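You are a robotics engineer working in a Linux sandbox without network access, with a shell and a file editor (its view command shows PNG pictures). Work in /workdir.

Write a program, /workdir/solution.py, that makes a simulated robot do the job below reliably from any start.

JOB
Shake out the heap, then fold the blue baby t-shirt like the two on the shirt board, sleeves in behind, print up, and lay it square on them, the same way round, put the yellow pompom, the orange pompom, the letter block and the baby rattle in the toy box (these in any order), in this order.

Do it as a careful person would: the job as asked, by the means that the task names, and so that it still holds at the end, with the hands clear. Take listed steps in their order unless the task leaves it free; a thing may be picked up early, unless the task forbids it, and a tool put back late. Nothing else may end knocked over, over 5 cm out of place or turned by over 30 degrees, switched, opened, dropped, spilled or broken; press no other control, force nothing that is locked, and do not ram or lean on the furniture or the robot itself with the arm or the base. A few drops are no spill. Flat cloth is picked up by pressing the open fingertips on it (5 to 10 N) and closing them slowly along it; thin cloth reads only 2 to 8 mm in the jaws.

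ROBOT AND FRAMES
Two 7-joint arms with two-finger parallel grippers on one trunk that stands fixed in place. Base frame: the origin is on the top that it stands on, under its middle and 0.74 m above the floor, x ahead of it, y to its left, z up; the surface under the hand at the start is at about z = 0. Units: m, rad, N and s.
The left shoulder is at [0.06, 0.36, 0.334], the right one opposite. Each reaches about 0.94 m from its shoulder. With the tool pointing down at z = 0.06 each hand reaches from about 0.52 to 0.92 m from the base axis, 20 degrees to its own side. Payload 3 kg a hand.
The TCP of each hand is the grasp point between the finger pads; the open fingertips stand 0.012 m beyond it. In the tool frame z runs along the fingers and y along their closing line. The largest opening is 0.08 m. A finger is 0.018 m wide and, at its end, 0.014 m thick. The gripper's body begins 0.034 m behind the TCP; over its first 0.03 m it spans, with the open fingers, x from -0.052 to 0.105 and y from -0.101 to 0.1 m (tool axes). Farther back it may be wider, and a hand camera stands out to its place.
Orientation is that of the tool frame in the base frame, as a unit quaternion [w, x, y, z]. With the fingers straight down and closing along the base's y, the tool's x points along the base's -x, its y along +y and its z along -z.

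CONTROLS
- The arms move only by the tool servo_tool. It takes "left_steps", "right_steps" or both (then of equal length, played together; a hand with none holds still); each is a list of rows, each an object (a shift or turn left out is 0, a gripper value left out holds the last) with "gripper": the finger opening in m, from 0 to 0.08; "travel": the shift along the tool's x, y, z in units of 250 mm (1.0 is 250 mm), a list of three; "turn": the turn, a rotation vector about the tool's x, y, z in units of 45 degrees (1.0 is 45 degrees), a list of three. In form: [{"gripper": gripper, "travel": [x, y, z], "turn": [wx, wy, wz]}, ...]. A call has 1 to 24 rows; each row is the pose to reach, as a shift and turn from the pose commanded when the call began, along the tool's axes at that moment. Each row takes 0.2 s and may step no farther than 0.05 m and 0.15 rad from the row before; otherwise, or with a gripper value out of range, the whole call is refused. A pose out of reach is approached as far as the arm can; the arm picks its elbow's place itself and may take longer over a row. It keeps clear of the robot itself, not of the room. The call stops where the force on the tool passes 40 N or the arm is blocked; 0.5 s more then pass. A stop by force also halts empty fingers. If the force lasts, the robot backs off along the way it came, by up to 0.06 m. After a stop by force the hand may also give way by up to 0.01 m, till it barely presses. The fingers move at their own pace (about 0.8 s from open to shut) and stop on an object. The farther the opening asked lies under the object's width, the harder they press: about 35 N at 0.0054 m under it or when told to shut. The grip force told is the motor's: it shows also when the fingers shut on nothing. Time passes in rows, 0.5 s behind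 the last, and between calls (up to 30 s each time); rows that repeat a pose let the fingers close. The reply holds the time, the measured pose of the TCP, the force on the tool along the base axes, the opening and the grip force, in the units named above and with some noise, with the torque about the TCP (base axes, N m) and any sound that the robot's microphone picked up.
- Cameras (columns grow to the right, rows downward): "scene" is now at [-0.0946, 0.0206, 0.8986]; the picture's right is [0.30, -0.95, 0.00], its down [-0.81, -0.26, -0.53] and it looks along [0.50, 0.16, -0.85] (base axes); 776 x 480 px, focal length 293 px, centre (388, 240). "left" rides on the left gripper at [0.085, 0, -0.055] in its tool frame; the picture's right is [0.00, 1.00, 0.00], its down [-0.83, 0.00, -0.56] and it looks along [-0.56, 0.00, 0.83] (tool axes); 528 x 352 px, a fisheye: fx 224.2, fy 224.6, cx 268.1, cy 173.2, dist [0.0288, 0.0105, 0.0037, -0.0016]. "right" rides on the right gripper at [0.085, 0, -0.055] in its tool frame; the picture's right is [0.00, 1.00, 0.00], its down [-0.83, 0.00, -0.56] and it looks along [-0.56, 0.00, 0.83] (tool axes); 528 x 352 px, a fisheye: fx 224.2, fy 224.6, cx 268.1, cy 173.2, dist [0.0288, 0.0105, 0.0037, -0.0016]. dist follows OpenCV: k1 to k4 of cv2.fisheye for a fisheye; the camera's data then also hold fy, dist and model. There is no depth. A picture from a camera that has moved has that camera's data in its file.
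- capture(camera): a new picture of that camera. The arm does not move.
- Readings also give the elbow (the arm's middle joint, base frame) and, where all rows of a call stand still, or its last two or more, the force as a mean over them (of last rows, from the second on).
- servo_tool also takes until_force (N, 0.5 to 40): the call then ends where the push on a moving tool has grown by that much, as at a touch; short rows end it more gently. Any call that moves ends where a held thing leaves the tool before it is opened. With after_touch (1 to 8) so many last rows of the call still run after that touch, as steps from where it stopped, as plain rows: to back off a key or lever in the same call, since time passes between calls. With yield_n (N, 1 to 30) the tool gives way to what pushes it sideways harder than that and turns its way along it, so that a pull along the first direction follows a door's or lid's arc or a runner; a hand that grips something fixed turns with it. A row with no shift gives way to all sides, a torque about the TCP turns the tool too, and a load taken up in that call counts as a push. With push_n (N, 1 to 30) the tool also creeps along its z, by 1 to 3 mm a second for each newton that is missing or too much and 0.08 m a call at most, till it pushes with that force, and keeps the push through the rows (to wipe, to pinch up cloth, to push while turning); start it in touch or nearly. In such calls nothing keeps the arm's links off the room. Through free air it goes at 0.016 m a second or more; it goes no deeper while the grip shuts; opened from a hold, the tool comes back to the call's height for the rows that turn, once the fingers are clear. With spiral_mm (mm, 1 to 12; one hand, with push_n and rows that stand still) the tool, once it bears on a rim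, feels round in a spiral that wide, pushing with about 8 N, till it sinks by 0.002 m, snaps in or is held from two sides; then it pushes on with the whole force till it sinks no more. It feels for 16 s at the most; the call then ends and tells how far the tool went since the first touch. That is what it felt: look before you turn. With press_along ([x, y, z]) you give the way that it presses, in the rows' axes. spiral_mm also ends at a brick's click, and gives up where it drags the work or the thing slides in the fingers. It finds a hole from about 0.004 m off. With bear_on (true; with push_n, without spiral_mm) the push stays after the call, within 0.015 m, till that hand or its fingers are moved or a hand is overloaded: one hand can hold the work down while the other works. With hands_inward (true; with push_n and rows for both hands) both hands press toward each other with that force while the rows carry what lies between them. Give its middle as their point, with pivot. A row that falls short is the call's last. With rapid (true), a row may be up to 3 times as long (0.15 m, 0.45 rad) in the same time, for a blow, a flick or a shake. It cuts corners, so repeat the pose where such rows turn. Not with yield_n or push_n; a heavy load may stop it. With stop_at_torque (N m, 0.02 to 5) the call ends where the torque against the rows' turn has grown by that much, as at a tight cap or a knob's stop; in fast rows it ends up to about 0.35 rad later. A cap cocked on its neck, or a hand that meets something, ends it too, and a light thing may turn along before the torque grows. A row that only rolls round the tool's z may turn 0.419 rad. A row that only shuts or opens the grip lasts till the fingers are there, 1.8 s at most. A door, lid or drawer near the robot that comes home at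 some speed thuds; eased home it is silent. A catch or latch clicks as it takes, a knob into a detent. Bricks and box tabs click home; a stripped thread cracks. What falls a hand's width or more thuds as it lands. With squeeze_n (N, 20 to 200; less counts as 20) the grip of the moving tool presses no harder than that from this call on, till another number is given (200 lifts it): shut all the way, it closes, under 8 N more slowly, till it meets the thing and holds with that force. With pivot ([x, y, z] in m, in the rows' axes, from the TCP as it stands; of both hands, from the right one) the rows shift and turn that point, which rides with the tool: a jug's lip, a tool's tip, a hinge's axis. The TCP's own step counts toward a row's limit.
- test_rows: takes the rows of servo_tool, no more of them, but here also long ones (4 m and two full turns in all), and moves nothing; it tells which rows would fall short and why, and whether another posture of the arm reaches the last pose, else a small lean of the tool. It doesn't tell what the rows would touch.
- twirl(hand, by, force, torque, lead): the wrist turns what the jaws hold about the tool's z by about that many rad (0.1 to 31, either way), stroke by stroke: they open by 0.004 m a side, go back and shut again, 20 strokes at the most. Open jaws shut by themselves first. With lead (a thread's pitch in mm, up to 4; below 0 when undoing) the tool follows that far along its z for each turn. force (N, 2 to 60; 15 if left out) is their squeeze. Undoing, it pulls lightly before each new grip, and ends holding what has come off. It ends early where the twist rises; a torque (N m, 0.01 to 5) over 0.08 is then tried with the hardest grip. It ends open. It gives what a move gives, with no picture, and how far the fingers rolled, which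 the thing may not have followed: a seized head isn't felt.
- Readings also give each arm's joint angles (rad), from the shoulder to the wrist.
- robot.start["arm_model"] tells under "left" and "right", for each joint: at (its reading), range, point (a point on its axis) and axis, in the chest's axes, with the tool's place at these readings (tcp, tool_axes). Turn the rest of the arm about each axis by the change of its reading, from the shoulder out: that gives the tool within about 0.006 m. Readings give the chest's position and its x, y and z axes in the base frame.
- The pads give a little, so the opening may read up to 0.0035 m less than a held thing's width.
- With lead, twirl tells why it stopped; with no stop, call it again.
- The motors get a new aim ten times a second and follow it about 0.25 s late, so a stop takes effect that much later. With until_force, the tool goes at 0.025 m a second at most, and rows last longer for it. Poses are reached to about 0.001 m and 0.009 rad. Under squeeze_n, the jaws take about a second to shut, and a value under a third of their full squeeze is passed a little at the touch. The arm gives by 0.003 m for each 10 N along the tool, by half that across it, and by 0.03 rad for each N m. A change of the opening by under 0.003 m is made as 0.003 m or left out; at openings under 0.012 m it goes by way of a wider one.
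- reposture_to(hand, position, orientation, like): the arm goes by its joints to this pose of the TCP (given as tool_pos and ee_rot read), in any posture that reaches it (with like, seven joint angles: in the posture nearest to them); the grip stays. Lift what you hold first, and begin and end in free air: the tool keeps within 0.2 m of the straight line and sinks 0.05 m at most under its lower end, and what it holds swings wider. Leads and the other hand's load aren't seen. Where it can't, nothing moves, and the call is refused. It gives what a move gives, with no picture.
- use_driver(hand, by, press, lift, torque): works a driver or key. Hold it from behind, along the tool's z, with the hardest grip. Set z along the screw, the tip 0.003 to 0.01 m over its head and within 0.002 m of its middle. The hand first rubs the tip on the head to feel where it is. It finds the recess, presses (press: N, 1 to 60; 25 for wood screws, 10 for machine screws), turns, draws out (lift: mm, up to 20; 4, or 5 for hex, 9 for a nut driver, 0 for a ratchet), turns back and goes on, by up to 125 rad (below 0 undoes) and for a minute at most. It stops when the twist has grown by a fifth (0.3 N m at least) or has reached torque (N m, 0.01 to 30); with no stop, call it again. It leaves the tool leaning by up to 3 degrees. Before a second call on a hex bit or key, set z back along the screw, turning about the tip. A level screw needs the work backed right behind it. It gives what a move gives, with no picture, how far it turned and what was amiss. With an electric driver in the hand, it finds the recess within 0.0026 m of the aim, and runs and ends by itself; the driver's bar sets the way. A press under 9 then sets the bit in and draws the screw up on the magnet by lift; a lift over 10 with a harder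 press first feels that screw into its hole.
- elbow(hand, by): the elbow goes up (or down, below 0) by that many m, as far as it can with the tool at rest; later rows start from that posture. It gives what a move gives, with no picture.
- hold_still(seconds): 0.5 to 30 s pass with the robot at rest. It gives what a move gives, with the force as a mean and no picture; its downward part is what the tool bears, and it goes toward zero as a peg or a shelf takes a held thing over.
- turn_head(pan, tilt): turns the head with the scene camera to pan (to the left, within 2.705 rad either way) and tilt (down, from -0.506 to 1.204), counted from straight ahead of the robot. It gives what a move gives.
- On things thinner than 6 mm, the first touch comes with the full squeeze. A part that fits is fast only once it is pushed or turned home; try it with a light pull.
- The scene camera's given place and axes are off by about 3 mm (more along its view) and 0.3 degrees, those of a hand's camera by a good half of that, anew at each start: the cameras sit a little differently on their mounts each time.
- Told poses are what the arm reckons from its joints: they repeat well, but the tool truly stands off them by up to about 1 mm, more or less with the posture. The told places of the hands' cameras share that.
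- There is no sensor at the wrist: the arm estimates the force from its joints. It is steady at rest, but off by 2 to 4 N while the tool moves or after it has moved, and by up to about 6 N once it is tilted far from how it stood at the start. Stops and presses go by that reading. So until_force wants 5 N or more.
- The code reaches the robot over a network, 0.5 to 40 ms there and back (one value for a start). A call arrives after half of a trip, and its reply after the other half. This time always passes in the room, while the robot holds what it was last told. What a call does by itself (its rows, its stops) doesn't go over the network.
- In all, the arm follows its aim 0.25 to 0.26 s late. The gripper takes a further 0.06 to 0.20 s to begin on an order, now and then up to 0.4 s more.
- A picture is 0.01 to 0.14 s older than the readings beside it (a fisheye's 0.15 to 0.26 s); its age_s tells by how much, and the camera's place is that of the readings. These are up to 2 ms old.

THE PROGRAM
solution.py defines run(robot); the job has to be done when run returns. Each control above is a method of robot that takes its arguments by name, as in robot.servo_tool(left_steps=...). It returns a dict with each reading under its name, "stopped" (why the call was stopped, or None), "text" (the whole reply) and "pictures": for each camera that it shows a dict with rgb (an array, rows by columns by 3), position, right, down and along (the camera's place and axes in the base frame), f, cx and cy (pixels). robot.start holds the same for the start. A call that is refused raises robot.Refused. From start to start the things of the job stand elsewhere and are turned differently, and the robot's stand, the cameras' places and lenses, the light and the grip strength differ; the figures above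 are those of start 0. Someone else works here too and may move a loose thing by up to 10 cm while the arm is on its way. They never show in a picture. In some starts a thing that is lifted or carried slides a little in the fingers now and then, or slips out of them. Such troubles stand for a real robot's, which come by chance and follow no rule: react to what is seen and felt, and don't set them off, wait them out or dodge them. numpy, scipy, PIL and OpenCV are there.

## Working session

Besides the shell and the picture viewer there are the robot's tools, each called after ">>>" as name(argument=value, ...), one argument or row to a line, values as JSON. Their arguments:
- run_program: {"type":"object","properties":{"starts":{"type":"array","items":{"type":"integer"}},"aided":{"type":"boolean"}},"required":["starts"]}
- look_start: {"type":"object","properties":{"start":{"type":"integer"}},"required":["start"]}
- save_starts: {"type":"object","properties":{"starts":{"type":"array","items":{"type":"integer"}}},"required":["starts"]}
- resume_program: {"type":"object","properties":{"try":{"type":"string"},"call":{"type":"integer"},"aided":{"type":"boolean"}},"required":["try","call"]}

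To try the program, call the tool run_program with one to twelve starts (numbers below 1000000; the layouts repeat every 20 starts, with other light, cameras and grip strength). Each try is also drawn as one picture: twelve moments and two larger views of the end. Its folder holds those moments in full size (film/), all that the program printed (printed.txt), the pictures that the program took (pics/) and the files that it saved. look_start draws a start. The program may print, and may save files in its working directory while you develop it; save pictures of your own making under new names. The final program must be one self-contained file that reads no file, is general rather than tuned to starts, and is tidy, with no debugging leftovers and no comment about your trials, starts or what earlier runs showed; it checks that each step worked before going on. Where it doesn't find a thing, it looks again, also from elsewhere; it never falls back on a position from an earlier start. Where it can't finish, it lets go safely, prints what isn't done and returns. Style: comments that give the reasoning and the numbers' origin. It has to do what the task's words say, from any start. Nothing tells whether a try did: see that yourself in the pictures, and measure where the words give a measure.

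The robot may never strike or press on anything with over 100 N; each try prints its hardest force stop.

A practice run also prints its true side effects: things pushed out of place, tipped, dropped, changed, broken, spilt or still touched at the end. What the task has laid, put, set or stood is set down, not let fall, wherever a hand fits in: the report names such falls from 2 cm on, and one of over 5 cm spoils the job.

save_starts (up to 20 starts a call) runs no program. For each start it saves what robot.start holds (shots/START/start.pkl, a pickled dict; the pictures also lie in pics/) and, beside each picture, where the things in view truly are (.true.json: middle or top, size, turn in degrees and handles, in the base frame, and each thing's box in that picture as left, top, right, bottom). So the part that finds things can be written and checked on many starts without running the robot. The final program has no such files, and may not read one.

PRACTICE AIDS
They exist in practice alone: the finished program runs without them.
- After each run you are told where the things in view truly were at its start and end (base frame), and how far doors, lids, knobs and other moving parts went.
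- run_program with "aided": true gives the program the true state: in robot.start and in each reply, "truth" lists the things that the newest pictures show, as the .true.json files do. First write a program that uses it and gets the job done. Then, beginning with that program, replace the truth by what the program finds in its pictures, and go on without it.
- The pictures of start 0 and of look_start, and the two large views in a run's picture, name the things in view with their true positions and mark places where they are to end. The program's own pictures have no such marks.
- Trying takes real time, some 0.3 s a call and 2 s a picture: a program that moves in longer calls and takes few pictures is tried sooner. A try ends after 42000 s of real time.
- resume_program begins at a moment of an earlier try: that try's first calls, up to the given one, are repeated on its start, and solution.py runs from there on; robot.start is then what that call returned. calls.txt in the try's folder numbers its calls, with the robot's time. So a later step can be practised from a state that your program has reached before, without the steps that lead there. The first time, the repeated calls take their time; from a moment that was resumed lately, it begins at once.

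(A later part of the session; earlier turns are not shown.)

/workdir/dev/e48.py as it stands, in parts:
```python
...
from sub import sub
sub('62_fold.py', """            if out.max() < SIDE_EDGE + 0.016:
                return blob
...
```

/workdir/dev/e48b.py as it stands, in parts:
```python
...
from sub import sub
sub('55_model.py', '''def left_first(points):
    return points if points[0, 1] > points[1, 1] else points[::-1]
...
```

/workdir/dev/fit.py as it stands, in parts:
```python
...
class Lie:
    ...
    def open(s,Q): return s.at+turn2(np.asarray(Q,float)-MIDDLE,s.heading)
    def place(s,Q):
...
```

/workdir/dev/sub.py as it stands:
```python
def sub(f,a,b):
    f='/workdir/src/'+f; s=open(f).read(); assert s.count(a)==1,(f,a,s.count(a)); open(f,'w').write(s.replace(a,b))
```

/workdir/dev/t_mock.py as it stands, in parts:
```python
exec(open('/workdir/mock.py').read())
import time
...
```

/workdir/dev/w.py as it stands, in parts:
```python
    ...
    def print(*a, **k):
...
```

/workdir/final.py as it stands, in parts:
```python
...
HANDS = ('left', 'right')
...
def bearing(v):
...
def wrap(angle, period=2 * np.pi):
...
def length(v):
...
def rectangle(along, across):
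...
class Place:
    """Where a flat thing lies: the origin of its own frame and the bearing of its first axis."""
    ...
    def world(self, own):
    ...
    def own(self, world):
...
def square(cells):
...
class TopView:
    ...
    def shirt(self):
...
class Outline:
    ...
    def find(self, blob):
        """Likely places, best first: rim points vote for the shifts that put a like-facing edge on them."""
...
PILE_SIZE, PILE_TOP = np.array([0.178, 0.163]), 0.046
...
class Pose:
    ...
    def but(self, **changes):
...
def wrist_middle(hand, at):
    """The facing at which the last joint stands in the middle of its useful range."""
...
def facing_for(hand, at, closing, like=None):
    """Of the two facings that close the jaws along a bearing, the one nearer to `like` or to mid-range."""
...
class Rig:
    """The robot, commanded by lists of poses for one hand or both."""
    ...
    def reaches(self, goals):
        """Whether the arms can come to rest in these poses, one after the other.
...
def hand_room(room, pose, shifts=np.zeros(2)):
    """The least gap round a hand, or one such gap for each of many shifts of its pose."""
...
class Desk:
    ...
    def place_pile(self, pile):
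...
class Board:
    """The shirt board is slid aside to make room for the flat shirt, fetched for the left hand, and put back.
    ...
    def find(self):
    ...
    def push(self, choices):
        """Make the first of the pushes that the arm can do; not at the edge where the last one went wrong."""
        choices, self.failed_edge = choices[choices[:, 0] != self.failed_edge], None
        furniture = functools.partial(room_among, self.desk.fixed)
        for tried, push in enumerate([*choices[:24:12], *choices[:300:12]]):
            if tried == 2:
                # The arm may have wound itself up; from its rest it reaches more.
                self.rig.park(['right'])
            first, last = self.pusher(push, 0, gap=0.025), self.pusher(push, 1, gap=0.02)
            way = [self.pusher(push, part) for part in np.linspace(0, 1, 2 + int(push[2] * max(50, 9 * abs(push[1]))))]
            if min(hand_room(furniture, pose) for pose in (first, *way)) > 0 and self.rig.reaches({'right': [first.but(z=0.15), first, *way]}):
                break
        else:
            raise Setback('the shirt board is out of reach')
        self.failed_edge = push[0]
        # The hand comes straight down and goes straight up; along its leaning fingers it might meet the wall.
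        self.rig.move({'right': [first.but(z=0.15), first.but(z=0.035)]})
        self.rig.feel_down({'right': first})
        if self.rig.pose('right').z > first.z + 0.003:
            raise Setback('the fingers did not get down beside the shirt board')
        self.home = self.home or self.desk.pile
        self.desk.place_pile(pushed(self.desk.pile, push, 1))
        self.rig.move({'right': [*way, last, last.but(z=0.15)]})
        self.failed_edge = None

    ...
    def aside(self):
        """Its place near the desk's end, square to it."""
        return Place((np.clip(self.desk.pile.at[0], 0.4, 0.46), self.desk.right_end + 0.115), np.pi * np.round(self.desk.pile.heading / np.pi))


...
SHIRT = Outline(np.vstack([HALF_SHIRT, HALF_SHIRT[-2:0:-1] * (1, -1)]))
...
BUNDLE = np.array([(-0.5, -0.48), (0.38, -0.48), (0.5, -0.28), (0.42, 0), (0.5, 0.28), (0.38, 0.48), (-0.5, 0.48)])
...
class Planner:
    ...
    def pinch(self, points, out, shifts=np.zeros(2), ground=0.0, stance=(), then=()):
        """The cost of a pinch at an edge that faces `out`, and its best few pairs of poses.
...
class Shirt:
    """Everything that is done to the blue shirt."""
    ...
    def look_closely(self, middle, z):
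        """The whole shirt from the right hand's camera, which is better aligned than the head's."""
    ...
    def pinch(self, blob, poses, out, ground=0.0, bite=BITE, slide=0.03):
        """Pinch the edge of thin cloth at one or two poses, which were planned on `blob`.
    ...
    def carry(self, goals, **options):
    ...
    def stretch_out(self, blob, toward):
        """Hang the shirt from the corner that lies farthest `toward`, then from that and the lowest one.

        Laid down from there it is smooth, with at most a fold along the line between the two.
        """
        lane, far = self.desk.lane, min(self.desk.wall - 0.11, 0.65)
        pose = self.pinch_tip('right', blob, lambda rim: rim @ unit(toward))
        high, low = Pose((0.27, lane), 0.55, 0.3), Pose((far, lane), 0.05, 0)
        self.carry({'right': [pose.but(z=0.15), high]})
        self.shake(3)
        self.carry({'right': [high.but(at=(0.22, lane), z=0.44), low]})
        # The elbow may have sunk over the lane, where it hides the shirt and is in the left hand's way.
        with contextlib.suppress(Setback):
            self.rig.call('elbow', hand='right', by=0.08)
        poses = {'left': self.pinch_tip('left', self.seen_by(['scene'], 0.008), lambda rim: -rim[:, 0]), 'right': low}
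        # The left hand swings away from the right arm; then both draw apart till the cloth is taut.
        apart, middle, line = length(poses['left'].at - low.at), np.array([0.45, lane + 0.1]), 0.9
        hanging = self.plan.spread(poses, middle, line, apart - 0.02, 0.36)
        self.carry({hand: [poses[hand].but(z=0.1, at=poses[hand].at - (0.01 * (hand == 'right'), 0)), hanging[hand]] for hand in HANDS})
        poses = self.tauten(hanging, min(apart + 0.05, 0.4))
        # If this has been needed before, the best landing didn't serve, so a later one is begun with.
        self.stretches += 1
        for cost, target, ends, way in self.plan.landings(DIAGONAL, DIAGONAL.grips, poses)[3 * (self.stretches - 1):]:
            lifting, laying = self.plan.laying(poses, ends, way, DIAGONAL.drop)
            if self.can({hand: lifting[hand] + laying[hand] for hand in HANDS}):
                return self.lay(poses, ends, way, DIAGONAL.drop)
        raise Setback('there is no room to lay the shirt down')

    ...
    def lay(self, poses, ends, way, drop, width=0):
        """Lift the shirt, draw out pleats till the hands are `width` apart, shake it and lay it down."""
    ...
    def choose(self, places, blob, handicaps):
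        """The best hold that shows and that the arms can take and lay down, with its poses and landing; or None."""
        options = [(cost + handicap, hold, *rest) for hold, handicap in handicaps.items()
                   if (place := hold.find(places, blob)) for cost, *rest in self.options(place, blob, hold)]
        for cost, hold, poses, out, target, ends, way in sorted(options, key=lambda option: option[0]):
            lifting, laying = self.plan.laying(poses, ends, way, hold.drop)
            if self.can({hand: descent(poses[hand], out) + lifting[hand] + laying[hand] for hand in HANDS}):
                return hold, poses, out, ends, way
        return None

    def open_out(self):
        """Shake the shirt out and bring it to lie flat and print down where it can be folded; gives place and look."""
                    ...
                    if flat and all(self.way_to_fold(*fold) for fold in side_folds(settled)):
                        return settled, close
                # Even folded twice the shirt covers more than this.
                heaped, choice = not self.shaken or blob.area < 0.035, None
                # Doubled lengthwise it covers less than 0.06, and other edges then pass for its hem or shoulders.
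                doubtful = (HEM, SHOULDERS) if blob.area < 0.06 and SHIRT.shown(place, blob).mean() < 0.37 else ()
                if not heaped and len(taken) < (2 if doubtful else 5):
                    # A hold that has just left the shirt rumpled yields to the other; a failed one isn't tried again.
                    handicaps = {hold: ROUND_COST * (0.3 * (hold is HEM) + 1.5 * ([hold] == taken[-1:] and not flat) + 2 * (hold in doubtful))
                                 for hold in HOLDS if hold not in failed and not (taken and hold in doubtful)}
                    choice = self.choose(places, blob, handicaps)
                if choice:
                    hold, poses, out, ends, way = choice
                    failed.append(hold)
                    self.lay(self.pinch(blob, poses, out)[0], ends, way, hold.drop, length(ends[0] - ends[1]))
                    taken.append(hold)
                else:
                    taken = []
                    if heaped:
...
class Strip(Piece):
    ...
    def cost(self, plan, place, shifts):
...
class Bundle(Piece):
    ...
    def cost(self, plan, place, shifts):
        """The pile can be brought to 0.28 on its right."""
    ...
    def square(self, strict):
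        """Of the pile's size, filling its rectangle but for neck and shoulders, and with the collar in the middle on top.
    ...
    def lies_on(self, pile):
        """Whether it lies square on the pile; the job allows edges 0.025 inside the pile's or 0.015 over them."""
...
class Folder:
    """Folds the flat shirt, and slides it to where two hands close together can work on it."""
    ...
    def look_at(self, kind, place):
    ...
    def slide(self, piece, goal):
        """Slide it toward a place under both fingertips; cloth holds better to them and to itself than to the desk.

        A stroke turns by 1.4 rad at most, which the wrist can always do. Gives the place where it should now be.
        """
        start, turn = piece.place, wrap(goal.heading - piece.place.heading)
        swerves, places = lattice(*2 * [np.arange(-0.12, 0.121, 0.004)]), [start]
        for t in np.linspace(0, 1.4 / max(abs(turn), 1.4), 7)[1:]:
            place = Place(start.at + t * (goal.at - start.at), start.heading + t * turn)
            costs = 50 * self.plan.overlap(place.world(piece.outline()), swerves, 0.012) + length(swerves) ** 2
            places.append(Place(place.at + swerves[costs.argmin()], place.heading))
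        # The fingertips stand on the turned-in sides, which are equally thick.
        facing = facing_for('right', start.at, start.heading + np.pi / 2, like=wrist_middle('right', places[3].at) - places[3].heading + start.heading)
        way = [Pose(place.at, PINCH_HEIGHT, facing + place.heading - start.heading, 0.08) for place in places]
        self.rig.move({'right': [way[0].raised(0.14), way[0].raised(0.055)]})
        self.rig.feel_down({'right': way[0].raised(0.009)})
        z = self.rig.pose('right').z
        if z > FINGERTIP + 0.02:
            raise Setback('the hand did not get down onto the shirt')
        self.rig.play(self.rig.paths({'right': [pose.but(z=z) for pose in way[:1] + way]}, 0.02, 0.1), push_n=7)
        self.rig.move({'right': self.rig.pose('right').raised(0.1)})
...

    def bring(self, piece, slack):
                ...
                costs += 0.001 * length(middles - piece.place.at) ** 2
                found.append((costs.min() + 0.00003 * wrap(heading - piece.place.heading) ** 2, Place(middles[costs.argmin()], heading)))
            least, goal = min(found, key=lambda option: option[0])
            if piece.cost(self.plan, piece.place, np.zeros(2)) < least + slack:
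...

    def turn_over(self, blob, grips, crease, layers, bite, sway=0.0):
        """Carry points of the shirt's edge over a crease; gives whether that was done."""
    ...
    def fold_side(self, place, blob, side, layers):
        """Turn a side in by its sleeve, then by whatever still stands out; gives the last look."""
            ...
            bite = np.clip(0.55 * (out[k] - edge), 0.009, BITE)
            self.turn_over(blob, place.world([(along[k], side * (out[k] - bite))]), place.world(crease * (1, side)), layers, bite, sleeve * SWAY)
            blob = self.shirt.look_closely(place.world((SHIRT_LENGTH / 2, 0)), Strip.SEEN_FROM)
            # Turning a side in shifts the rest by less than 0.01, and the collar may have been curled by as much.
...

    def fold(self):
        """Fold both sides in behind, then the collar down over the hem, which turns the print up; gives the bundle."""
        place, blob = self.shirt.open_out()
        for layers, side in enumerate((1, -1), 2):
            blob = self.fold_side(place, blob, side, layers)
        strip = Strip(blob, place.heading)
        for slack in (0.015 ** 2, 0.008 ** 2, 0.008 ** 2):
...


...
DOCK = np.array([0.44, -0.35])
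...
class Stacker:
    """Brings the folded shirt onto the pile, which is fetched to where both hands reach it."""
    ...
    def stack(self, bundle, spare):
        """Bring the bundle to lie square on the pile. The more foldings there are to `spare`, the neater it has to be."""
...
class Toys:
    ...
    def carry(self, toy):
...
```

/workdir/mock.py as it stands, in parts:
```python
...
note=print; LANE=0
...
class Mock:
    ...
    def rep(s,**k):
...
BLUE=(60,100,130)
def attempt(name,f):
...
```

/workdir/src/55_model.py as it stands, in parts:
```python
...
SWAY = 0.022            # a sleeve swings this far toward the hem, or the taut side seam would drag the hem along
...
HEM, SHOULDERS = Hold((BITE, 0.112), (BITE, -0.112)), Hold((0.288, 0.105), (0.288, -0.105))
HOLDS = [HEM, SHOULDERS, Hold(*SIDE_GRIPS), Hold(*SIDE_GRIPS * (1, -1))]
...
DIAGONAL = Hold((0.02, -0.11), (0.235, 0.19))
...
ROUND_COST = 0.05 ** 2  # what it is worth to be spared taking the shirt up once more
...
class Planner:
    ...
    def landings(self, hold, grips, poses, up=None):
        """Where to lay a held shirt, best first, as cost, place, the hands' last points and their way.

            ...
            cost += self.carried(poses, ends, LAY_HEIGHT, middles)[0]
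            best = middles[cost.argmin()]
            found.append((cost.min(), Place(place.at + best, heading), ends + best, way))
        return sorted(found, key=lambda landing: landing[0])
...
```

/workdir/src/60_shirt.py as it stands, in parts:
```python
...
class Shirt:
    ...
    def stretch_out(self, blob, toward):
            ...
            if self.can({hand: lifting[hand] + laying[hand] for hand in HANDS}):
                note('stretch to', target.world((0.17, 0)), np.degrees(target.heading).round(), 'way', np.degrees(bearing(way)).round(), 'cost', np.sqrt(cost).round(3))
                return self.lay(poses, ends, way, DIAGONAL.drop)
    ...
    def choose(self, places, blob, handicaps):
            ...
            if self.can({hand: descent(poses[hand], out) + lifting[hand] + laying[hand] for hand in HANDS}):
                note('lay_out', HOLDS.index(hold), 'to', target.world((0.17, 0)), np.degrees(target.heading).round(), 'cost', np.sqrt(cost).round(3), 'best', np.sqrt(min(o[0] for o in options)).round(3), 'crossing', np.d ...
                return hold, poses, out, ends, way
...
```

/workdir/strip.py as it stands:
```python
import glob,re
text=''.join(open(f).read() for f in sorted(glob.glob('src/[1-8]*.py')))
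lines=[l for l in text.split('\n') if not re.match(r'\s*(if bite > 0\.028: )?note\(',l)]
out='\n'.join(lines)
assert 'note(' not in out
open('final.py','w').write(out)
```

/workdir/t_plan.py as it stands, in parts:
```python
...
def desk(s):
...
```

```bash
cd /workdir; cat > dev/e48c.py <<'E'
import sys; sys.path.insert(0,'dev')
from sub import sub
sub('52_board.py', """            if min(hand_room(furniture, pose) for pose in (first, *way)) > 0 and self.rig.reaches({'right': [first.but(z=0.15), first, *way]}):
""", """            if (min(hand_room(furniture, pose) for pose in (first, *way)) > 0
                    and self.rig.reaches({'right': [first.but(z=0.15), first, *way]})):
""")
sub('52_board.py', """        return Place((np.clip(self.desk.pile.at[0], 0.4, 0.46), self.desk.right_end + 0.115), np.pi * np.round(self.desk.pile.heading / np.pi))
""", """        pile = self.desk.pile
        return Place((np.clip(pile.at[0], 0.4, 0.46), self.desk.right_end + 0.115), np.pi * np.round(pile.heading / np.pi))
""")
sub('60_shirt.py', """        self.carry({hand: [poses[hand].but(z=0.1, at=poses[hand].at - (0.01 * (hand == 'right'), 0)), hanging[hand]] for hand in HANDS})
""", """        self.carry({'left': [poses['left'].but(z=0.1), hanging['left']],
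                    'right': [low.but(z=0.1, at=low.at - (0.01, 0)), hanging['right']]})
""")
sub('60_shirt.py', """                    handicaps = {hold: ROUND_COST * (0.3 * (hold is HEM) + 1.5 * ([hold] == taken[-1:] and not flat) + 2 * (hold in doubtful))
""", """                    handicaps = {hold: ROUND_COST * (0.3 * (hold is HEM) + 1.5 * ([hold] == taken[-1:] and not flat)
                                                     + 2 * (hold in doubtful))
""")
sub('60_shirt.py', "for cost, target, ends, way in self.plan.landings(DIAGONAL", "for _, ends, way in self.plan.landings(DIAGONAL")
sub('60_shirt.py', "note('stretch to', target.world((0.17, 0)), np.degrees(target.heading).round(), 'way', np.degrees(bearing(way)).round(), 'cost', np.sqrt(cost).round(3))", "note('stretch to', ends.ravel(), 'way', np.degrees(bearing(way)).round())")
sub('60_shirt.py', "for cost, hold, poses, out, target, ends, way in sorted(", "for _, hold, poses, out, ends, way in sorted(")
sub('60_shirt.py', "note('lay_out', HOLDS.index(hold), 'to', target.world((0.17, 0)), np.degrees(target.heading).round(), 'cost', np.sqrt(cost).round(3), 'best',", "note('lay_out', HOLDS.index(hold), 'to', ends.ravel(), 'best',")
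sub('55_model.py', "found.append((cost.min(), Place(place.at + best, heading), ends + best, way))", "found.append((cost.min(), ends + middles[cost.argmin()], way))")
sub('55_model.py', "            best = middles[cost.argmin()]\n", "")
sub('55_model.py', "best first, as cost, place, the hands' last points and their way.", "best first, as cost, the hands' last points and their way.")
sub('62_fold.py', """        facing = facing_for('right', start.at, start.heading + np.pi / 2, like=wrist_middle('right', places[3].at) - places[3].heading + start.heading)
""", """        easiest = wrist_middle('right', places[3].at) - places[3].heading + start.heading
        facing = facing_for('right', start.at, start.heading + np.pi / 2, like=easiest)
""")
sub('62_fold.py', """                found.append((costs.min() + 0.00003 * wrap(heading - piece.place.heading) ** 2, Place(middles[costs.argmin()], heading)))
""", """                costs += 0.00003 * wrap(heading - piece.place.heading) ** 2
                found.append((costs.min(), Place(middles[costs.argmin()], heading)))
""")
sub('62_fold.py', """            self.turn_over(blob, place.world([(along[k], side * (out[k] - bite))]), place.world(crease * (1, side)), layers, bite, sleeve * SWAY)
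""", """            grip = place.world([(along[k], side * (out[k] - bite))])
            self.turn_over(blob, grip, place.world(crease * (1, side)), layers, bite, sleeve * SWAY)
""")
E
python3 dev/e48c.py; grep -n "landings(" src/*.py | cut -c1-170; python3 strip.py; python3 dev/lint.py final.py; time python3 dev/t_mock.py 0 2>&1 | tail -25 | cut -c1-200; ls dev/*.py | tr '\n' ' '; head -30 mock.py
```

```text
src/55_model.py:217:    def landings(self, hold, grips, poses, up=None):
src/60_shirt.py:265:        for _, ends, way in self.plan.landings(DIAGONAL, DIAGONAL.grips, poses)[3 * (self.stretches - 1):]:
src/60_shirt.py:308:                for more, *landing in self.plan.landings(hold, grips, poses, up)[:12]:
side 1 edges [0.128 0.129 0.13  0.131 0.189 0.208 0.212 0.157]
fold leans [0.0]
side 1 edges [0.128 0.129 0.13  0.131 0.189 0.208 0.212 0.157]
setback side a side of the shirt did not fold in straight
strip [ 0.454 -0.26 ] 25.0 sides [0.329 0.154] fill 1.01
upper [0.154]
bring costs [0.014 0.013]
OK bring 0.9 s
0.5871193408966064
fold leans [-0.32, -0.24]
tilt 0.12
OK cross 15.0 s
bundle [ 0.359 -0.305] 205.3 sides [0.168 0.156] fill 0.98 duck [-0.028  0.   ] 655 grips [ 0.034  0.065  0.034 -0.065]
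bring costs [1.033 0.024]
slide cloth to [ 0.41  -0.226] 285.0 goal [ 0.45  -0.162] -10.0
bundle [ 0.409 -0.224] 285.6 sides [0.169 0.156] fill 0.98 duck [-0.028  0.   ] 647 grips [ 0.034  0.065  0.034 -0.065]
bring costs [0.088 0.019]
slide cloth to [ 0.45  -0.162] 350.0 goal [ 0.45  -0.162] -10.0
bundle [ 0.448 -0.162] 350.1 sides [0.168 0.155] fill 0.99 duck [-0.028  0.   ] 648 grips [ 0.034  0.065  0.034 -0.064]
bring costs [0.018 0.018]
OK bring 27.7 s
dock cost 0.021
hop to [ 0.39 -0.45] 0.0 leans [0.32, 0.24, 0.32, 0.24] costs [0.013 0.013]
tilt 0.12
OK hop 27.1 s
dev/base.py dev/e1.py dev/e10.py dev/e11.py dev/e12.py dev/e13.py dev/e2.py dev/e3.py dev/e4.py dev/e48.py dev/e48b.py dev/e48c.py dev/e5.py dev/e6.py dev/e7.py dev/e8.py dev/e9.py dev/fit.py dev/grips.py dev/hops.py dev/kin.py dev/lint.py dev/log.py dev/m_stack.py dev/piles.py dev/pn.py dev/r35.py dev/s.py dev/s_par.py dev/sres.py dev/stages.py dev/stat_open.py dev/sub.py dev/t_13.py dev/t_25.py dev/t_b.py dev/t_blk.py dev/t_brk.py dev/t_bun.py dev/t_cap.py dev/t_cap2.py dev/t_cap3.py dev/t_cf.py dev/t_chk.py dev/t_corr.py dev/t_cross.py dev/t_d2.py dev/t_data.py dev/t_dock.py dev/t_e2.py dev/t_edge.py dev/t_fit2.py dev/t_flat.py dev/t_land.py dev/t_mock.py dev/t_near.py dev/t_near2.py dev/t_pile.py dev/t_pile2.py dev/t_post.py dev/t_push.py dev/t_sf.py dev/t_sw.py dev/t_tow.py dev/vis0.py dev/w.py dev/x.py dev/x1.py dev/x_common.py # dry run of the program against a kinematic stand-in, to catch coding errors
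import os,glob,sys,pickle,json,traceback; os.chdir('/tmp')
for f in sorted(glob.glob('/workdir/src/[1-8]*.py')): exec(open(f).read())
sys.path.insert(0,'/workdir'); import common as C
np.set_printoptions(precision=3,suppress=True,linewidth=200)
note=print; LANE=0
src=open('/workdir/t_plan.py').read(); exec(src[src.index('PT='):src.index('if __name__')])
class Mock:
    class Refused(Exception): pass
    def __init__(s,st=0):
        s.start=pickle.load(open(f'/workdir/shots/{st}/start.pkl','rb')); s.st={k:v for k,v in s.start.items() if k!='pictures'}
        s.poly=None; s.z=0.004; s.rows=0; s.calls=0
        s.P={h:(np.array(s.st[h+'_tool_pos']),STRAIGHT_DOWN.copy()) for h in HANDS}
    def rep(s,**k):
        for h in HANDS:
            s.st[h+'_tool_pos']=s.P[h][0].tolist(); x,y,z,w=Rotation.from_matrix(s.P[h][1]).as_quat(); s.st[h+'_ee_rot']=[w,x,y,z]
        s.calls+=1
        return {**s.st,'stopped':None,'text':'every row is in reach',**k}
    def turn_head(s,**k): return s.rep()
    def reposture_to(s,hand,position,orientation,like):
        w,x,y,z=orientation; s.P[hand]=(np.array(position),Rotation.from_quat([x,y,z,w]).as_matrix()); return s.rep()
    def hold_still(s,**k): return s.rep()
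    def test_rows(s,**k): return {'text':'every row is in reach'}
    def servo_tool(s,left_steps=None,right_steps=None,rapid=False,**k):
        for h,rows in zip(HANDS,(left_steps,right_steps)):
            if not rows: continue
            assert len(rows)<=24
            p,R=s.P[h]; lp,lR=p,R
            for r in rows:
                q=p+R@np.array(r.get('travel',[0,0,0]))*0.25; Q=R@Rotation.from_rotvec(np.array(r.get('turn',[0,0,0]))*np.pi/4).as_matrix()
real	0m6.085s
user	0m5.504s
sys	0m0.504s
```

```bash
cd /workdir; sed -n 30,90p mock.py | cut -c1-220
```

```text
                q=p+R@np.array(r.get('travel',[0,0,0]))*0.25; Q=R@Rotation.from_rotvec(np.array(r.get('turn',[0,0,0]))*np.pi/4).as_matrix()
                m=3 if rapid else 1
                if length(q-lp)>0.05*m or Rotation.from_matrix(lR.T@Q).magnitude()>0.15*m: raise s.Refused(f'row too long {length(q-lp)}')
                lp,lR=q,Q
                if 'gripper' in r: assert 0<=r['gripper']<=0.08; s.st[h+'_gripper_width']=max(r['gripper'],0.004)
            lp=lp.copy(); lp[2]=max(lp[2],0.012); s.P[h]=(lp,lR)
        s.rows+=len(left_steps or right_steps)+2.5
        return s.rep()
    def capture(s,camera):
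        p=dict(s.start['pictures'][camera])
        if camera!='scene':
            t,R=s.P[camera]; p.update(position=t+R@[0.085,0,-0.055],right=R@[0,1,0],down=R@[-0.83,0,-0.56],along=R@[-0.56,0,0.83])
        im=np.full(p['rgb'].shape,150,np.uint8)
        for poly,col in s.poly:
            q=edge_points(poly,0.004)[0]; u,v=project(p,np.c_[q,np.full(len(q),s.z)])
            cv2.fillPoly(im,[np.round(np.c_[u-0.5,v-0.5]*16).astype(np.int32)],col,shift=4)
        p['rgb']=im; return s.rep(pictures={camera:p})
BLUE=(60,100,130)
def attempt(name,f):
    r0=M.rows
    try: r=f(); print('OK',name,round((M.rows-r0)*0.2,1),'s'); return r
    except (Setback,GiveUp) as e: print('setback',name,e)
    except Exception: print('ERROR',name); traceback.print_exc()
if False:
    M=Mock(0); g=Rig(M); d=desk(0); S=Shirt(g,d)
    P=Place((0.55,-0.3),np.radians(130)); M.poly=[(P.world(SHIRT.polygon),BLUE)]
    blob=attempt('look',S.look); place=SHIRT.find(blob)[0]
    attempt('loosen',lambda:S.loosen(blob)); attempt('stretch',lambda:S.stretch_out(blob,0))
    for h in HOLDS: print(attempt('lay',lambda:S.lay_out(place,blob,h)))
    P=Place((0.55,-0.06),np.radians(230)); M.poly=[(P.world(SHIRT.polygon),BLUE)]
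    attempt('open',S.open_out)
    attempt('sides',lambda:S.fold_sides(P)); attempt('putdown',S.put_down)
    M.poly=[(P.world(rectangle(0.34,0.16)+(0.17,0)),BLUE)]
    place,blob=P,S.look_closely(P); mid=attempt('across',lambda:S.fold_across(place,blob))
    K=Stacker(S); B=Place(mid,P.heading+np.pi); YEL=(230,200,50)
    M.poly=[(B.world(BUNDLE.polygon),BLUE),(B.world(rectangle(0.05,0.05)-(0.03,0)),YEL)]; M.z=0.012
    b=attempt('measure',lambda:K.look_at(mid))
    attempt('tow',lambda:K.tow(b,d.pile)); attempt('slide',lambda:K.slide(b,d.pile))
```

```bash
cd /workdir; cat > dev/t_mock2.py <<'E'
exec(open('/workdir/mock.py').read())
exec(open('/workdir/final.py').read())
Mock.elbow=lambda s,**k:s.rep()
YEL=(230,200,50)
M=Mock(0); g=Rig(M); d=desk(0); B=Board(g,d); d.place_pile(B.aside()); S=Shirt(g,d); F=Folder(S); K=Stacker(F,B)
P=Place((0.3,d.lane-0.22),np.radians(25)); M.poly=[(P.world(SHIRT.polygon),BLUE)]
blob=attempt('look',S.look); places=SHIRT.find(blob)
attempt('stretch',lambda:S.stretch_out(blob,0))
c=attempt('choose',lambda:S.choose(places,blob,{h:0 for h in HOLDS})); print(c and c[3:])
hold,poses,out,ends,way=c; attempt('lay',lambda:S.lay(S.pinch(blob,poses,out)[0],ends,way,hold.drop,length(ends[0]-ends[1])))
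real=F.turn_over
for hem,top in ((0.084,0.075),(0.081,0.088),(0.12,0.075),(0.075,0.095)):
    poly=np.array([(0,-0.128),(0,hem),(0.15,0.077),(0.31,top),(0.341,0.045),(0.341,-0.045),(0.25,-0.2),(0.19,-0.13)])
    M.poly=[(P.world(poly),BLUE)]; blob=S.look_closely(P.world((0.17,0)),0.42)
    def spy(blob,grips,crease,*a):
        print('   grip',P.own(grips),'crease',P.own(crease)[:,1],a); return real(blob,grips,crease,*a)
    F.turn_over=spy; print(hem,top); attempt('side',lambda:F.fold_side(P,blob,1,2))
F.turn_over=real
d.place_pile(Place(DOCK,0)); B.find=lambda:d.pile; M.z=PILE_TOP+0.008
for sides,off in (((0.172,0.162),0),((0.172,0.186),0),((0.172,0.162),0.02)):
    M.poly=[(d.pile.world(BUNDLE*sides),BLUE),(d.pile.world(rectangle(0.055,0.055)-(0.03,off)),YEL)]
    b=F.look_at(Bundle,d.pile); print(b.sides,b.duck,b.square(True),b.square(False),b.lies_on(d.pile))
    for spare in (4,1,0): attempt(f'stack {spare}',lambda:K.stack(b,spare))
E
python3 dev/t_mock2.py 2>&1 | cut -c1-200
```

```text
OK look 3.3 s
OK stretch 41.2 s
OK choose 0.0 s
(array([[ 0.555, -0.113],
       [ 0.626, -0.31 ]]), array([0.94 , 0.342]))
OK lay 24.1 s
0.084 0.075
   grip [[0.028 0.074]] crease [0.068 0.068] (2, np.float64(0.009), np.float64(0.0))
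   grip [[0.018 0.075]] crease [0.068 0.068] (2, np.float64(0.009036497471675294), np.float64(0.0))
OK side 29.8 s
0.081 0.088
OK side 0.0 s
0.12 0.075
   grip [[0.015 0.094]] crease [0.074 0.074] (2, np.float64(0.022), np.float64(0.0))
   grip [[0.015 0.094]] crease [0.074 0.074] (2, np.float64(0.022), np.float64(0.0))
   grip [[0.015 0.094]] crease [0.074 0.074] (2, np.float64(0.022), np.float64(0.0))
   grip [[0.015 0.094]] crease [0.074 0.074] (2, np.float64(0.022), np.float64(0.0))
setback side a side of the shirt did not fold in straight
0.075 0.095
   grip [[0.308 0.082]] crease [0.071 0.071] (2, np.float64(0.013723476194211893), np.float64(0.0))
   grip [[0.308 0.082]] crease [0.071 0.071] (2, np.float64(0.013723476194211893), np.float64(0.0))
   grip [[0.308 0.082]] crease [0.071 0.071] (2, np.float64(0.013723476194211893), np.float64(0.0))
   grip [[0.308 0.082]] crease [0.071 0.071] (2, np.float64(0.013723476194211893), np.float64(0.0))
setback side a side of the shirt did not fold in straight
[0.168 0.156] [-0.028  0.   ] True True True
OK stack 4 0.0 s
OK stack 1 0.0 s
OK stack 0 0.0 s
[0.168 0.178] [-0.028 -0.001] True True True
OK stack 4 0.0 s
OK stack 1 0.0 s
OK stack 0 0.0 s
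[0.168 0.156] [-0.028 -0.021] False True True
setback stack 4 the shirt is not folded neatly
OK stack 1 0.0 s
OK stack 0 0.0 s
```

```bash
cd /workdir; cat > dev/e48d.py <<'E'
import sys; sys.path.insert(0,'dev')
from sub import sub
sub('62_fold.py', """        place, blob = self.shirt.open_out()
""", """        place, blob = self.shirt.open_out()
        # As measured, even folds leave the collar off the middle toward the second side, so they are shifted that way.
        place = Place(place.world((0, -0.005)), place.heading)
""")
E
python3 dev/e48d.py; python3 strip.py; python3 dev/lint.py final.py; python3 dev/t_mock2.py 2>&1 | grep -c ERROR; cp final.py solution.py; rm -rf bak/src_048; cp -r src bak/src_048; cp final.py bak/final_048.py; grep -n -i "trial\|earlier run\|start [0-9]\|debug\|open(" solution.py
```

```text
0
```

>>> run_program(
  starts=[41,44,46,49,50,54],
)

```text
start 41: the program ran to its end; ended at 508 s after 309 calls; force stops 0; side effects: none; picture: runs/048_start41/film.png
truly, at the start (base frame, m): blue baby t-shirt middle [0.462, -0.074, 0.03], its own corners (two of the hem, then the upper outer ends) [[0.477, -0.103, 0.001], [0.414, -0.128, 0.002], [0.385, -0.109, 0.001], [0.524, -0.021, 0.001]], the middle of its top edge [0.426, -0.087, 0.034], 22% lying open; pompom middle [0.246, 0.216, 0.028], turned -87.0 degrees; toy box top [0.474, 0.176, 0.01], turned -87.0 degrees; pompom middle [0.251, 0.121, 0.028], turned -87.0 degrees; letter block middle [0.336, 0.232, 0.024], turned -79.0 degrees; baby rattle middle [0.341, 0.128, 0.021], turned -93.0 degrees; toy box middle [0.474, 0.176, 0.031], turned -87.0 degrees; sewing tub middle [0.679, 0.18, 0.035], turned -90.0 degrees; light switch rocker middle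 [0.785, 0.4, 0.453], turned to 7.0 degrees (shut -7.0, open 7.0); toy board middle [0.384, 0.172, 0.003], turned -87.0 degrees
truly, at the end (base frame, m): blue baby t-shirt middle [0.45, -0.433, 0.06], its own corners (two of the hem, then the upper outer ends) [[0.529, -0.434, 0.049], [0.437, -0.369, 0.025], [0.481, -0.405, 0.068], [0.496, -0.444, 0.047]], the middle of its top edge [0.539, -0.48, 0.048], 28% lying open; pompom middle [0.512, 0.202, 0.032], turned -175.0 degrees; toy box top [0.474, 0.177, 0.01], turned -87.0 degrees; pompom middle [0.423, 0.198, 0.032], turned -174.0 degrees; letter block middle [0.463, 0.231, 0.028], turned -89.0 degrees; baby rattle middle [0.476, 0.137, 0.025], turned -178.0 degrees; folded baby t-shirt middle [0.458, -0.457, 0.036], turned -99.0 degrees; folded baby t-shirt middle [0.463, -0.463, 0.016], turned -100.0 degrees; shirt board middle [0.462, -0.454, 0.003], turned -99.0 degrees; toy box middle [0.474, 0.177, 0.031], turned -87.0 degrees; toy board middle [0.384, 0.172, 0.003], turned -87.0 degrees; light switch rocker middle [0.785, 0.4, 0.453], turned to 7.0 degrees (shut -7.0, open 7.0); sewing tub middle [0.679, 0.18, 0.035], turned -90.0 degrees
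truly, parts that move: light switch rocker turns from -7 (shut) to 7 (open) degrees: 7 at the start, 7 to 7 on the way, 7 at the end

start 44: the program ran to its end; ended at 855 s after 524 calls; force stops 0; side effects: none; picture: runs/048_start44/film.png
truly, at the start (base frame, m): blue baby t-shirt middle [0.446, -0.086, 0.03], its own corners (two of the hem, then the upper outer ends) [[0.431, -0.057, 0.001], [0.494, -0.032, 0.002], [0.523, -0.051, 0.001], [0.384, -0.138, 0.002]], the middle of its top edge [0.482, -0.073, 0.034], 22% lying open; pompom middle [0.228, 0.243, 0.028], turned -15.0 degrees; toy box top [0.469, 0.186, 0.01], turned -87.0 degrees; pompom middle [0.258, 0.12, 0.028], turned 9.0 degrees; letter block middle [0.331, 0.242, 0.024], turned -79.0 degrees; baby rattle middle [0.336, 0.138, 0.021], turned -93.0 degrees; toy box middle [0.469, 0.186, 0.031], turned -87.0 degrees; light switch rocker middle [0.786, 0.4, 0.453], turned to 7.0 degrees (shut -7.0, open 7.0); toy board middle [0.379, 0.182, 0.003], turned -87.0 degrees; sewing tub middle [0.679, 0.18, 0.035], turned -90.0 degrees
truly, at the end (base frame, m): blue baby t-shirt middle [0.465, -0.406, 0.058], its own corners (two of the hem, then the upper outer ends) [[0.527, -0.355, 0.058], [0.525, -0.451, 0.054], [0.47, -0.386, 0.063], [0.482, -0.383, 0.051]], the middle of its top edge [0.561, -0.401, 0.04], 32% lying open; pompom middle [0.462, 0.19, 0.032], turned -10.0 degrees; toy box top [0.467, 0.188, 0.01], turned -87.0 degrees; pompom middle [0.415, 0.216, 0.032], turned -76.0 degrees; letter block middle [0.457, 0.242, 0.028], turned -87.0 degrees; baby rattle middle [0.465, 0.151, 0.025], turned -177.0 degrees; folded baby t-shirt middle [0.466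, -0.412, 0.036], turned -88.0 degrees; folded baby t-shirt middle [0.472, -0.409, 0.016], turned -89.0 degrees; shirt board middle [0.469, -0.406, 0.003], turned -89.0 degrees; toy box middle [0.467, 0.188, 0.031], turned -87.0 degrees; toy board middle [0.379, 0.182, 0.003], turned -87.0 degrees; light switch rocker middle [0.786, 0.4, 0.453], turned to 7.0 degrees (shut -7.0, open 7.0); sewing tub middle [0.679, 0.18, 0.035], turned -90.0 degrees
truly, parts that move: light switch rocker turns from -7 (shut) to 7 (open) degrees: 7 at the start, 7 to 7 on the way, 7 at the end
Trying again: the shirt is not folded neatly.

start 46: the program ran to its end; ended at 866 s after 536 calls; force stops 0; side effects: none; picture: runs/048_start46/film.png
truly, at the start (base frame, m): blue baby t-shirt middle [0.462, -0.074, 0.03], its own corners (two of the hem, then the upper outer ends) [[0.477, -0.103, 0.001], [0.414, -0.128, 0.002], [0.385, -0.109, 0.001], [0.524, -0.021, 0.001]], the middle of its top edge [0.426, -0.087, 0.034], 22% lying open; pompom middle [0.254, 0.205, 0.028], turned -90.0 degrees; toy box top [0.479, 0.155, 0.01], turned -90.0 degrees; pompom middle [0.254, 0.11, 0.028], turned -90.0 degrees; letter block middle [0.332, 0.198, 0.024], turned 14.0 degrees; baby rattle middle [0.344, 0.113, 0.021], turned -96.0 degrees; light switch rocker middle [0.785, 0.4, 0.453], turned to 7.0 degrees (shut -7.0, open 7.0); toy box middle [0.479, 0.155, 0.031], turned -90.0 degrees; sewing tub middle [0.679, 0.18, 0.035], turned -90.0 degrees; toy board middle [0.389, 0.155, 0.003], turned -90.0 degrees
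truly, at the end (base frame, m): blue baby t-shirt middle [0.429, -0.523, 0.058], its own corners (two of the hem, then the upper outer ends) [[0.495, -0.469, 0.052], [0.503, -0.585, 0.051], [0.435, -0.461, 0.066], [0.469, -0.55, 0.053]], the middle of its top edge [0.519, -0.533, 0.048], 29% lying open; pompom middle [0.526, 0.181, 0.032], turned -180.0 degrees; toy box top [0.479, 0.156, 0.01], turned -90.0 degrees; pompom middle [0.433, 0.183, 0.032], turned 178.0 degrees; letter block middle [0.475, 0.211, 0.028], turned 90.0 degrees; baby rattle middle [0.483, 0.115, 0.025], turned -180.0 degrees; folded baby t-shirt middle [0.435, -0.534, 0.036], turned -80.0 degrees; folded baby t-shirt middle [0.441, -0.526, 0.016], turned -81.0 degrees; shirt board middle [0.437, -0.531, 0.003], turned -80.0 degrees; toy box middle [0.479, 0.156, 0.031], turned -90.0 degrees; toy board middle [0.389, 0.155, 0.003], turned -90.0 degrees; light switch rocker middle [0.785, 0.4, 0.453], turned to 7.0 degrees (shut -7.0, open 7.0); sewing tub middle [0.679, 0.18, 0.035], turned -90.0 degrees
truly, parts that move: light switch rocker turns from -7 (shut) to 7 (open) degrees: 7 at the start, 7 to 7 on the way, 7 at the end
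Trying again: the shirt is not folded neatly.

start 49: the program ran to its end; ended at 461 s after 297 calls; force stops 0; side effects: none; picture: runs/048_start49/film.png
truly, at the start (base frame, m): blue baby t-shirt middle [0.446, -0.085, 0.03], its own corners (two of the hem, then the upper outer ends) [[0.431, -0.057, 0.001], [0.494, -0.032, 0.002], [0.523, -0.051, 0.001], [0.384, -0.138, 0.002]], the middle of its top edge [0.482, -0.073, 0.034], 22% lying open; pompom middle [0.254, 0.205, 0.028], turned -90.0 degrees; toy box top [0.479, 0.155, 0.01], turned -90.0 degrees; pompom middle [0.268, 0.119, 0.028], turned -70.0 degrees; letter block middle [0.334, 0.231, 0.024], turned 39.0 degrees; baby rattle middle [0.344, 0.113, 0.021], turned -96.0 degrees; light switch rocker middle [0.785, 0.4, 0.453], turned to 7.0 degrees (shut -7.0, open 7.0); toy box middle [0.479, 0.155, 0.031], turned -90.0 degrees; toy board middle [0.389, 0.155, 0.003], turned -90.0 degrees; sewing tub middle [0.679, 0.18, 0.035], turned -90.0 degrees
truly, at the end (base frame, m): blue baby t-shirt middle [0.433, -0.568, 0.06], its own corners (two of the hem, then the upper outer ends) [[0.481, -0.502, 0.057], [0.489, -0.541, 0.053], [0.438, -0.606, 0.055], [0.418, -0.546, 0.051]], the middle of its top edge [0.516, -0.547, 0.05], 28% lying open; pompom middle [0.517, 0.183, 0.032], turned -180.0 degrees; toy box top [0.479, 0.156, 0.01], turned -90.0 degrees; pompom middle [0.43, 0.183, 0.032], turned -164.0 degrees; letter block middle [0.472, 0.211, 0.028], turned 0.0 degrees; baby rattle middle [0.481, 0.117, 0.025], turned -180.0 degrees; folded baby t-shirt middle [0.441, -0.572, 0.036], turned -64.0 degrees; folded baby t-shirt middle [0.445, -0.565,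 0.016], turned -65.0 degrees; shirt board middle [0.443, -0.567, 0.003], turned -64.0 degrees; toy box middle [0.479, 0.156, 0.031], turned -90.0 degrees; toy board middle [0.389, 0.155, 0.003], turned -90.0 degrees; light switch rocker middle [0.785, 0.4, 0.453], turned to 7.0 degrees (shut -7.0, open 7.0); sewing tub middle [0.679, 0.18, 0.035], turned -90.0 degrees
truly, parts that move: light switch rocker turns from -7 (shut) to 7 (open) degrees: 7 at the start, 7 to 7 on the way, 7 at the end

start 50: the program ran to its end; ended at 1050 s after 637 calls; force stops 0; side effects: none; picture: runs/048_start50/film.png
truly, at the start (base frame, m): blue baby t-shirt middle [0.462, 0.026, 0.03], its own corners (two of the hem, then the upper outer ends) [[0.477, -0.003, 0.001], [0.414, -0.028, 0.002], [0.385, -0.009, 0.001], [0.524, 0.079, 0.001]], the middle of its top edge [0.426, 0.013, 0.034], 22% lying open; pompom middle [0.254, 0.305, 0.028], turned -90.0 degrees; toy box top [0.479, 0.255, 0.01], turned -90.0 degrees; pompom middle [0.237, 0.218, 0.028], turned -13.0 degrees; letter block middle [0.338, 0.334, 0.024], turned 91.0 degrees; baby rattle middle [0.341, 0.201, 0.021], turned 79.0 degrees; toy board middle [0.389, 0.255, 0.003], turned -90.0 degrees; toy box middle [0.479, 0.255, 0.031], turned -90.0 degrees; sewing tub middle [0.679, 0.28, 0.035], turned -90.0 degrees
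truly, at the end (base frame, m): blue baby t-shirt middle [0.374, -0.379, 0.06], its own corners (two of the hem, then the upper outer ends) [[0.446, -0.396, 0.056], [0.427, -0.427, 0.052], [0.377, -0.363, 0.051], [0.357, -0.313, 0.063]], the middle of its top edge [0.452, -0.413, 0.056], 27% lying open; pompom middle [0.469, 0.267, 0.032], turned -108.0 degrees; toy box top [0.475, 0.256, 0.01], turned -90.0 degrees; pompom middle [0.425, 0.269, 0.032], turned -107.0 degrees; letter block middle [0.467, 0.314, 0.028], turned 90.0 degrees; baby rattle middle [0.478, 0.213, 0.025], turned 7.0 degrees; folded baby t-shirt middle [0.374, -0.38, 0.036], turned -114.0 degrees; toy box middle [0.475, 0.256, 0.031], turned -90.0 degrees; toy board middle [0.389, 0.255, 0.003], turned -90.0 degrees; folded baby t-shirt middle [0.38, -0.388, 0.016], turned -114.0 degrees; shirt board middle [0.382, -0.38, 0.003], turned -115.0 degrees; sewing tub middle [0.679, 0.28, 0.035], turned -90.0 degrees
truly, parts that move: light switch rocker turns from -7 (shut) to 7 (open) degrees: 7 at the start, 7 to 7 on the way, 7 at the end
Trying again: the shirt is not folded neatly.
Trying again: the orange pompom did not get down into the box.

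start 54: the program ran to its end; ended at 590 s after 340 calls; force stops 0; side effects: none; picture: runs/048_start54/film.png
truly, at the start (base frame, m): blue baby t-shirt middle [0.442, -0.084, 0.034], its own corners (two of the hem, then the upper outer ends) [[0.403, -0.036, 0.002], [0.418, -0.065, 0.002], [0.391, -0.162, 0.006], [0.532, -0.046, 0.001]], the middle of its top edge [0.485, -0.163, 0.007], 23% lying open; pompom middle [0.232, 0.239, 0.028], turned -26.0 degrees; toy box top [0.467, 0.199, 0.01], turned -91.0 degrees; pompom middle [0.256, 0.139, 0.028], turned -27.0 degrees; letter block middle [0.333, 0.264, 0.024], turned -83.0 degrees; baby rattle middle [0.331, 0.16, 0.021], turned -97.0 degrees; light switch rocker middle [0.786, 0.4, 0.453], turned to 7.0 degrees (shut -7.0, open 7.0); toy box middle [0.467, 0.199, 0.031], turned -91.0 degrees; toy board middle [0.377, 0.201, 0.003], turned -91.0 degrees; sewing tub middle [0.675, 0.163, 0.035], turned -90.0 degrees
truly, at the end (base frame, m): blue baby t-shirt middle [0.397, -0.509, 0.06], its own corners (two of the hem, then the upper outer ends) [[0.476, -0.5, 0.059], [0.432, -0.554, 0.057], [0.405, -0.529, 0.051], [0.384, -0.453, 0.056]], the middle of its top edge [0.482, -0.533, 0.048], 28% lying open; pompom middle [0.508, 0.226, 0.032], turned -117.0 degrees; toy box top [0.466, 0.2, 0.01], turned -91.0 degrees; pompom middle [0.418, 0.228, 0.032], turned -116.0 degrees; letter block middle [0.459, 0.254, 0.028], turned -90.0 degrees; baby rattle middle [0.467, 0.159, 0.025], turned -180.0 degrees; folded baby t-shirt middle [0.402, -0.517, 0.036], turned -104.0 degrees; folded baby t-shirt middle [0.407, -0.526, 0.016], turned -105.0 degrees; shirt board middle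 [0.406, -0.515, 0.003], turned -104.0 degrees; toy box middle [0.466, 0.2, 0.031], turned -91.0 degrees; toy board middle [0.377, 0.201, 0.003], turned -91.0 degrees; light switch rocker middle [0.786, 0.4, 0.453], turned to 7.0 degrees (shut -7.0, open 7.0)
truly, parts that move: light switch rocker turns from -7 (shut) to 7 (open) degrees: 7 at the start, 7 to 7 on the way, 7 at the end
```

```bash
cd /workdir; cat dev/hops.py; cat dev/stages.py; cat dev/pn.py; ls runs/048_start41 runs/048_start41/film
```

```text
# hops.py run... : the bundle before and after each hop (also for unaided runs)
import sys,re,subprocess,os,glob
args=[]
for r in sys.argv[1:]:
    files=sorted(f for f in glob.glob(f'runs/{r}/pics/*.png') if '/000_' not in f); pics=0; last=None; hop=False
    for l in open(f'runs/{r}/log.txt'):
        if re.match(r'\s+#\d+ pic',l): pics+=1
        if l.startswith('bundle'):
            cur=os.path.basename(files[pics-1])[:3]
            if hop: args+=[f'{r}:{last}:0.008',f'{r}:{cur}:0.054']; hop=False
            last=cur
        if l.startswith('hop'): hop=True
print(args)
subprocess.run(['python3','tv.py',*args])
# stages.py pattern run... : top views of the last picture before each matching note (K=indices to keep)
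import sys,re,subprocess,os,glob
args=[]
for r in sys.argv[2:]:
    r,*keep=r.split('/'); own=[]
    files=sorted(f for f in glob.glob(f'runs/{r}/pics/*.png') if '/000_' not in f); pics=0; last=None; z=0.008
    for l in open(f'runs/{r}/log.txt'):
        if re.match(r'\s+#\d+ pic',l): pics+=1
        m=re.search(r'"centre":\[[^,]*,[^,]*,([^\]]*)',l)
        if m: z=0.054 if float(m[1])>0.045 else 0.008
        if re.match(sys.argv[1],l) and last!=pics: own.append(f'{r}:{os.path.basename(files[pics-1])[:3]}:{z}'); last=pics
    args+=[own[int(k)] for k in keep[0].split(',')] if keep else own
subprocess.run(['python3','tv.py',*args])
# pn.py run call... : picture numbers of capture calls
import sys,re,glob,os
r=sys.argv[1]; files=sorted(f for f in glob.glob(f'runs/{r}/pics/*.png') if '/000_' not in f); k=0; out=[]
for l in open(f'runs/{r}/log.txt'):
    m=re.match(r'\s+#(\d+) pic',l)
    if m:
        if m[1] in sys.argv[2:]: out.append(os.path.basename(files[k])[:3])
        k+=1
print(','.join(out))
runs/048_start41:
calls.txt
film
film.png
pics
printed.txt
solution.py

runs/048_start41/film:
00_0s.png
01_24s.png
02_43s.png
03_72s.png
04_105s.png
05_131s.png
06_184s.png
07_234s.png
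08_329s.png
09_435s.png
10_459s.png
11_508s.png
```

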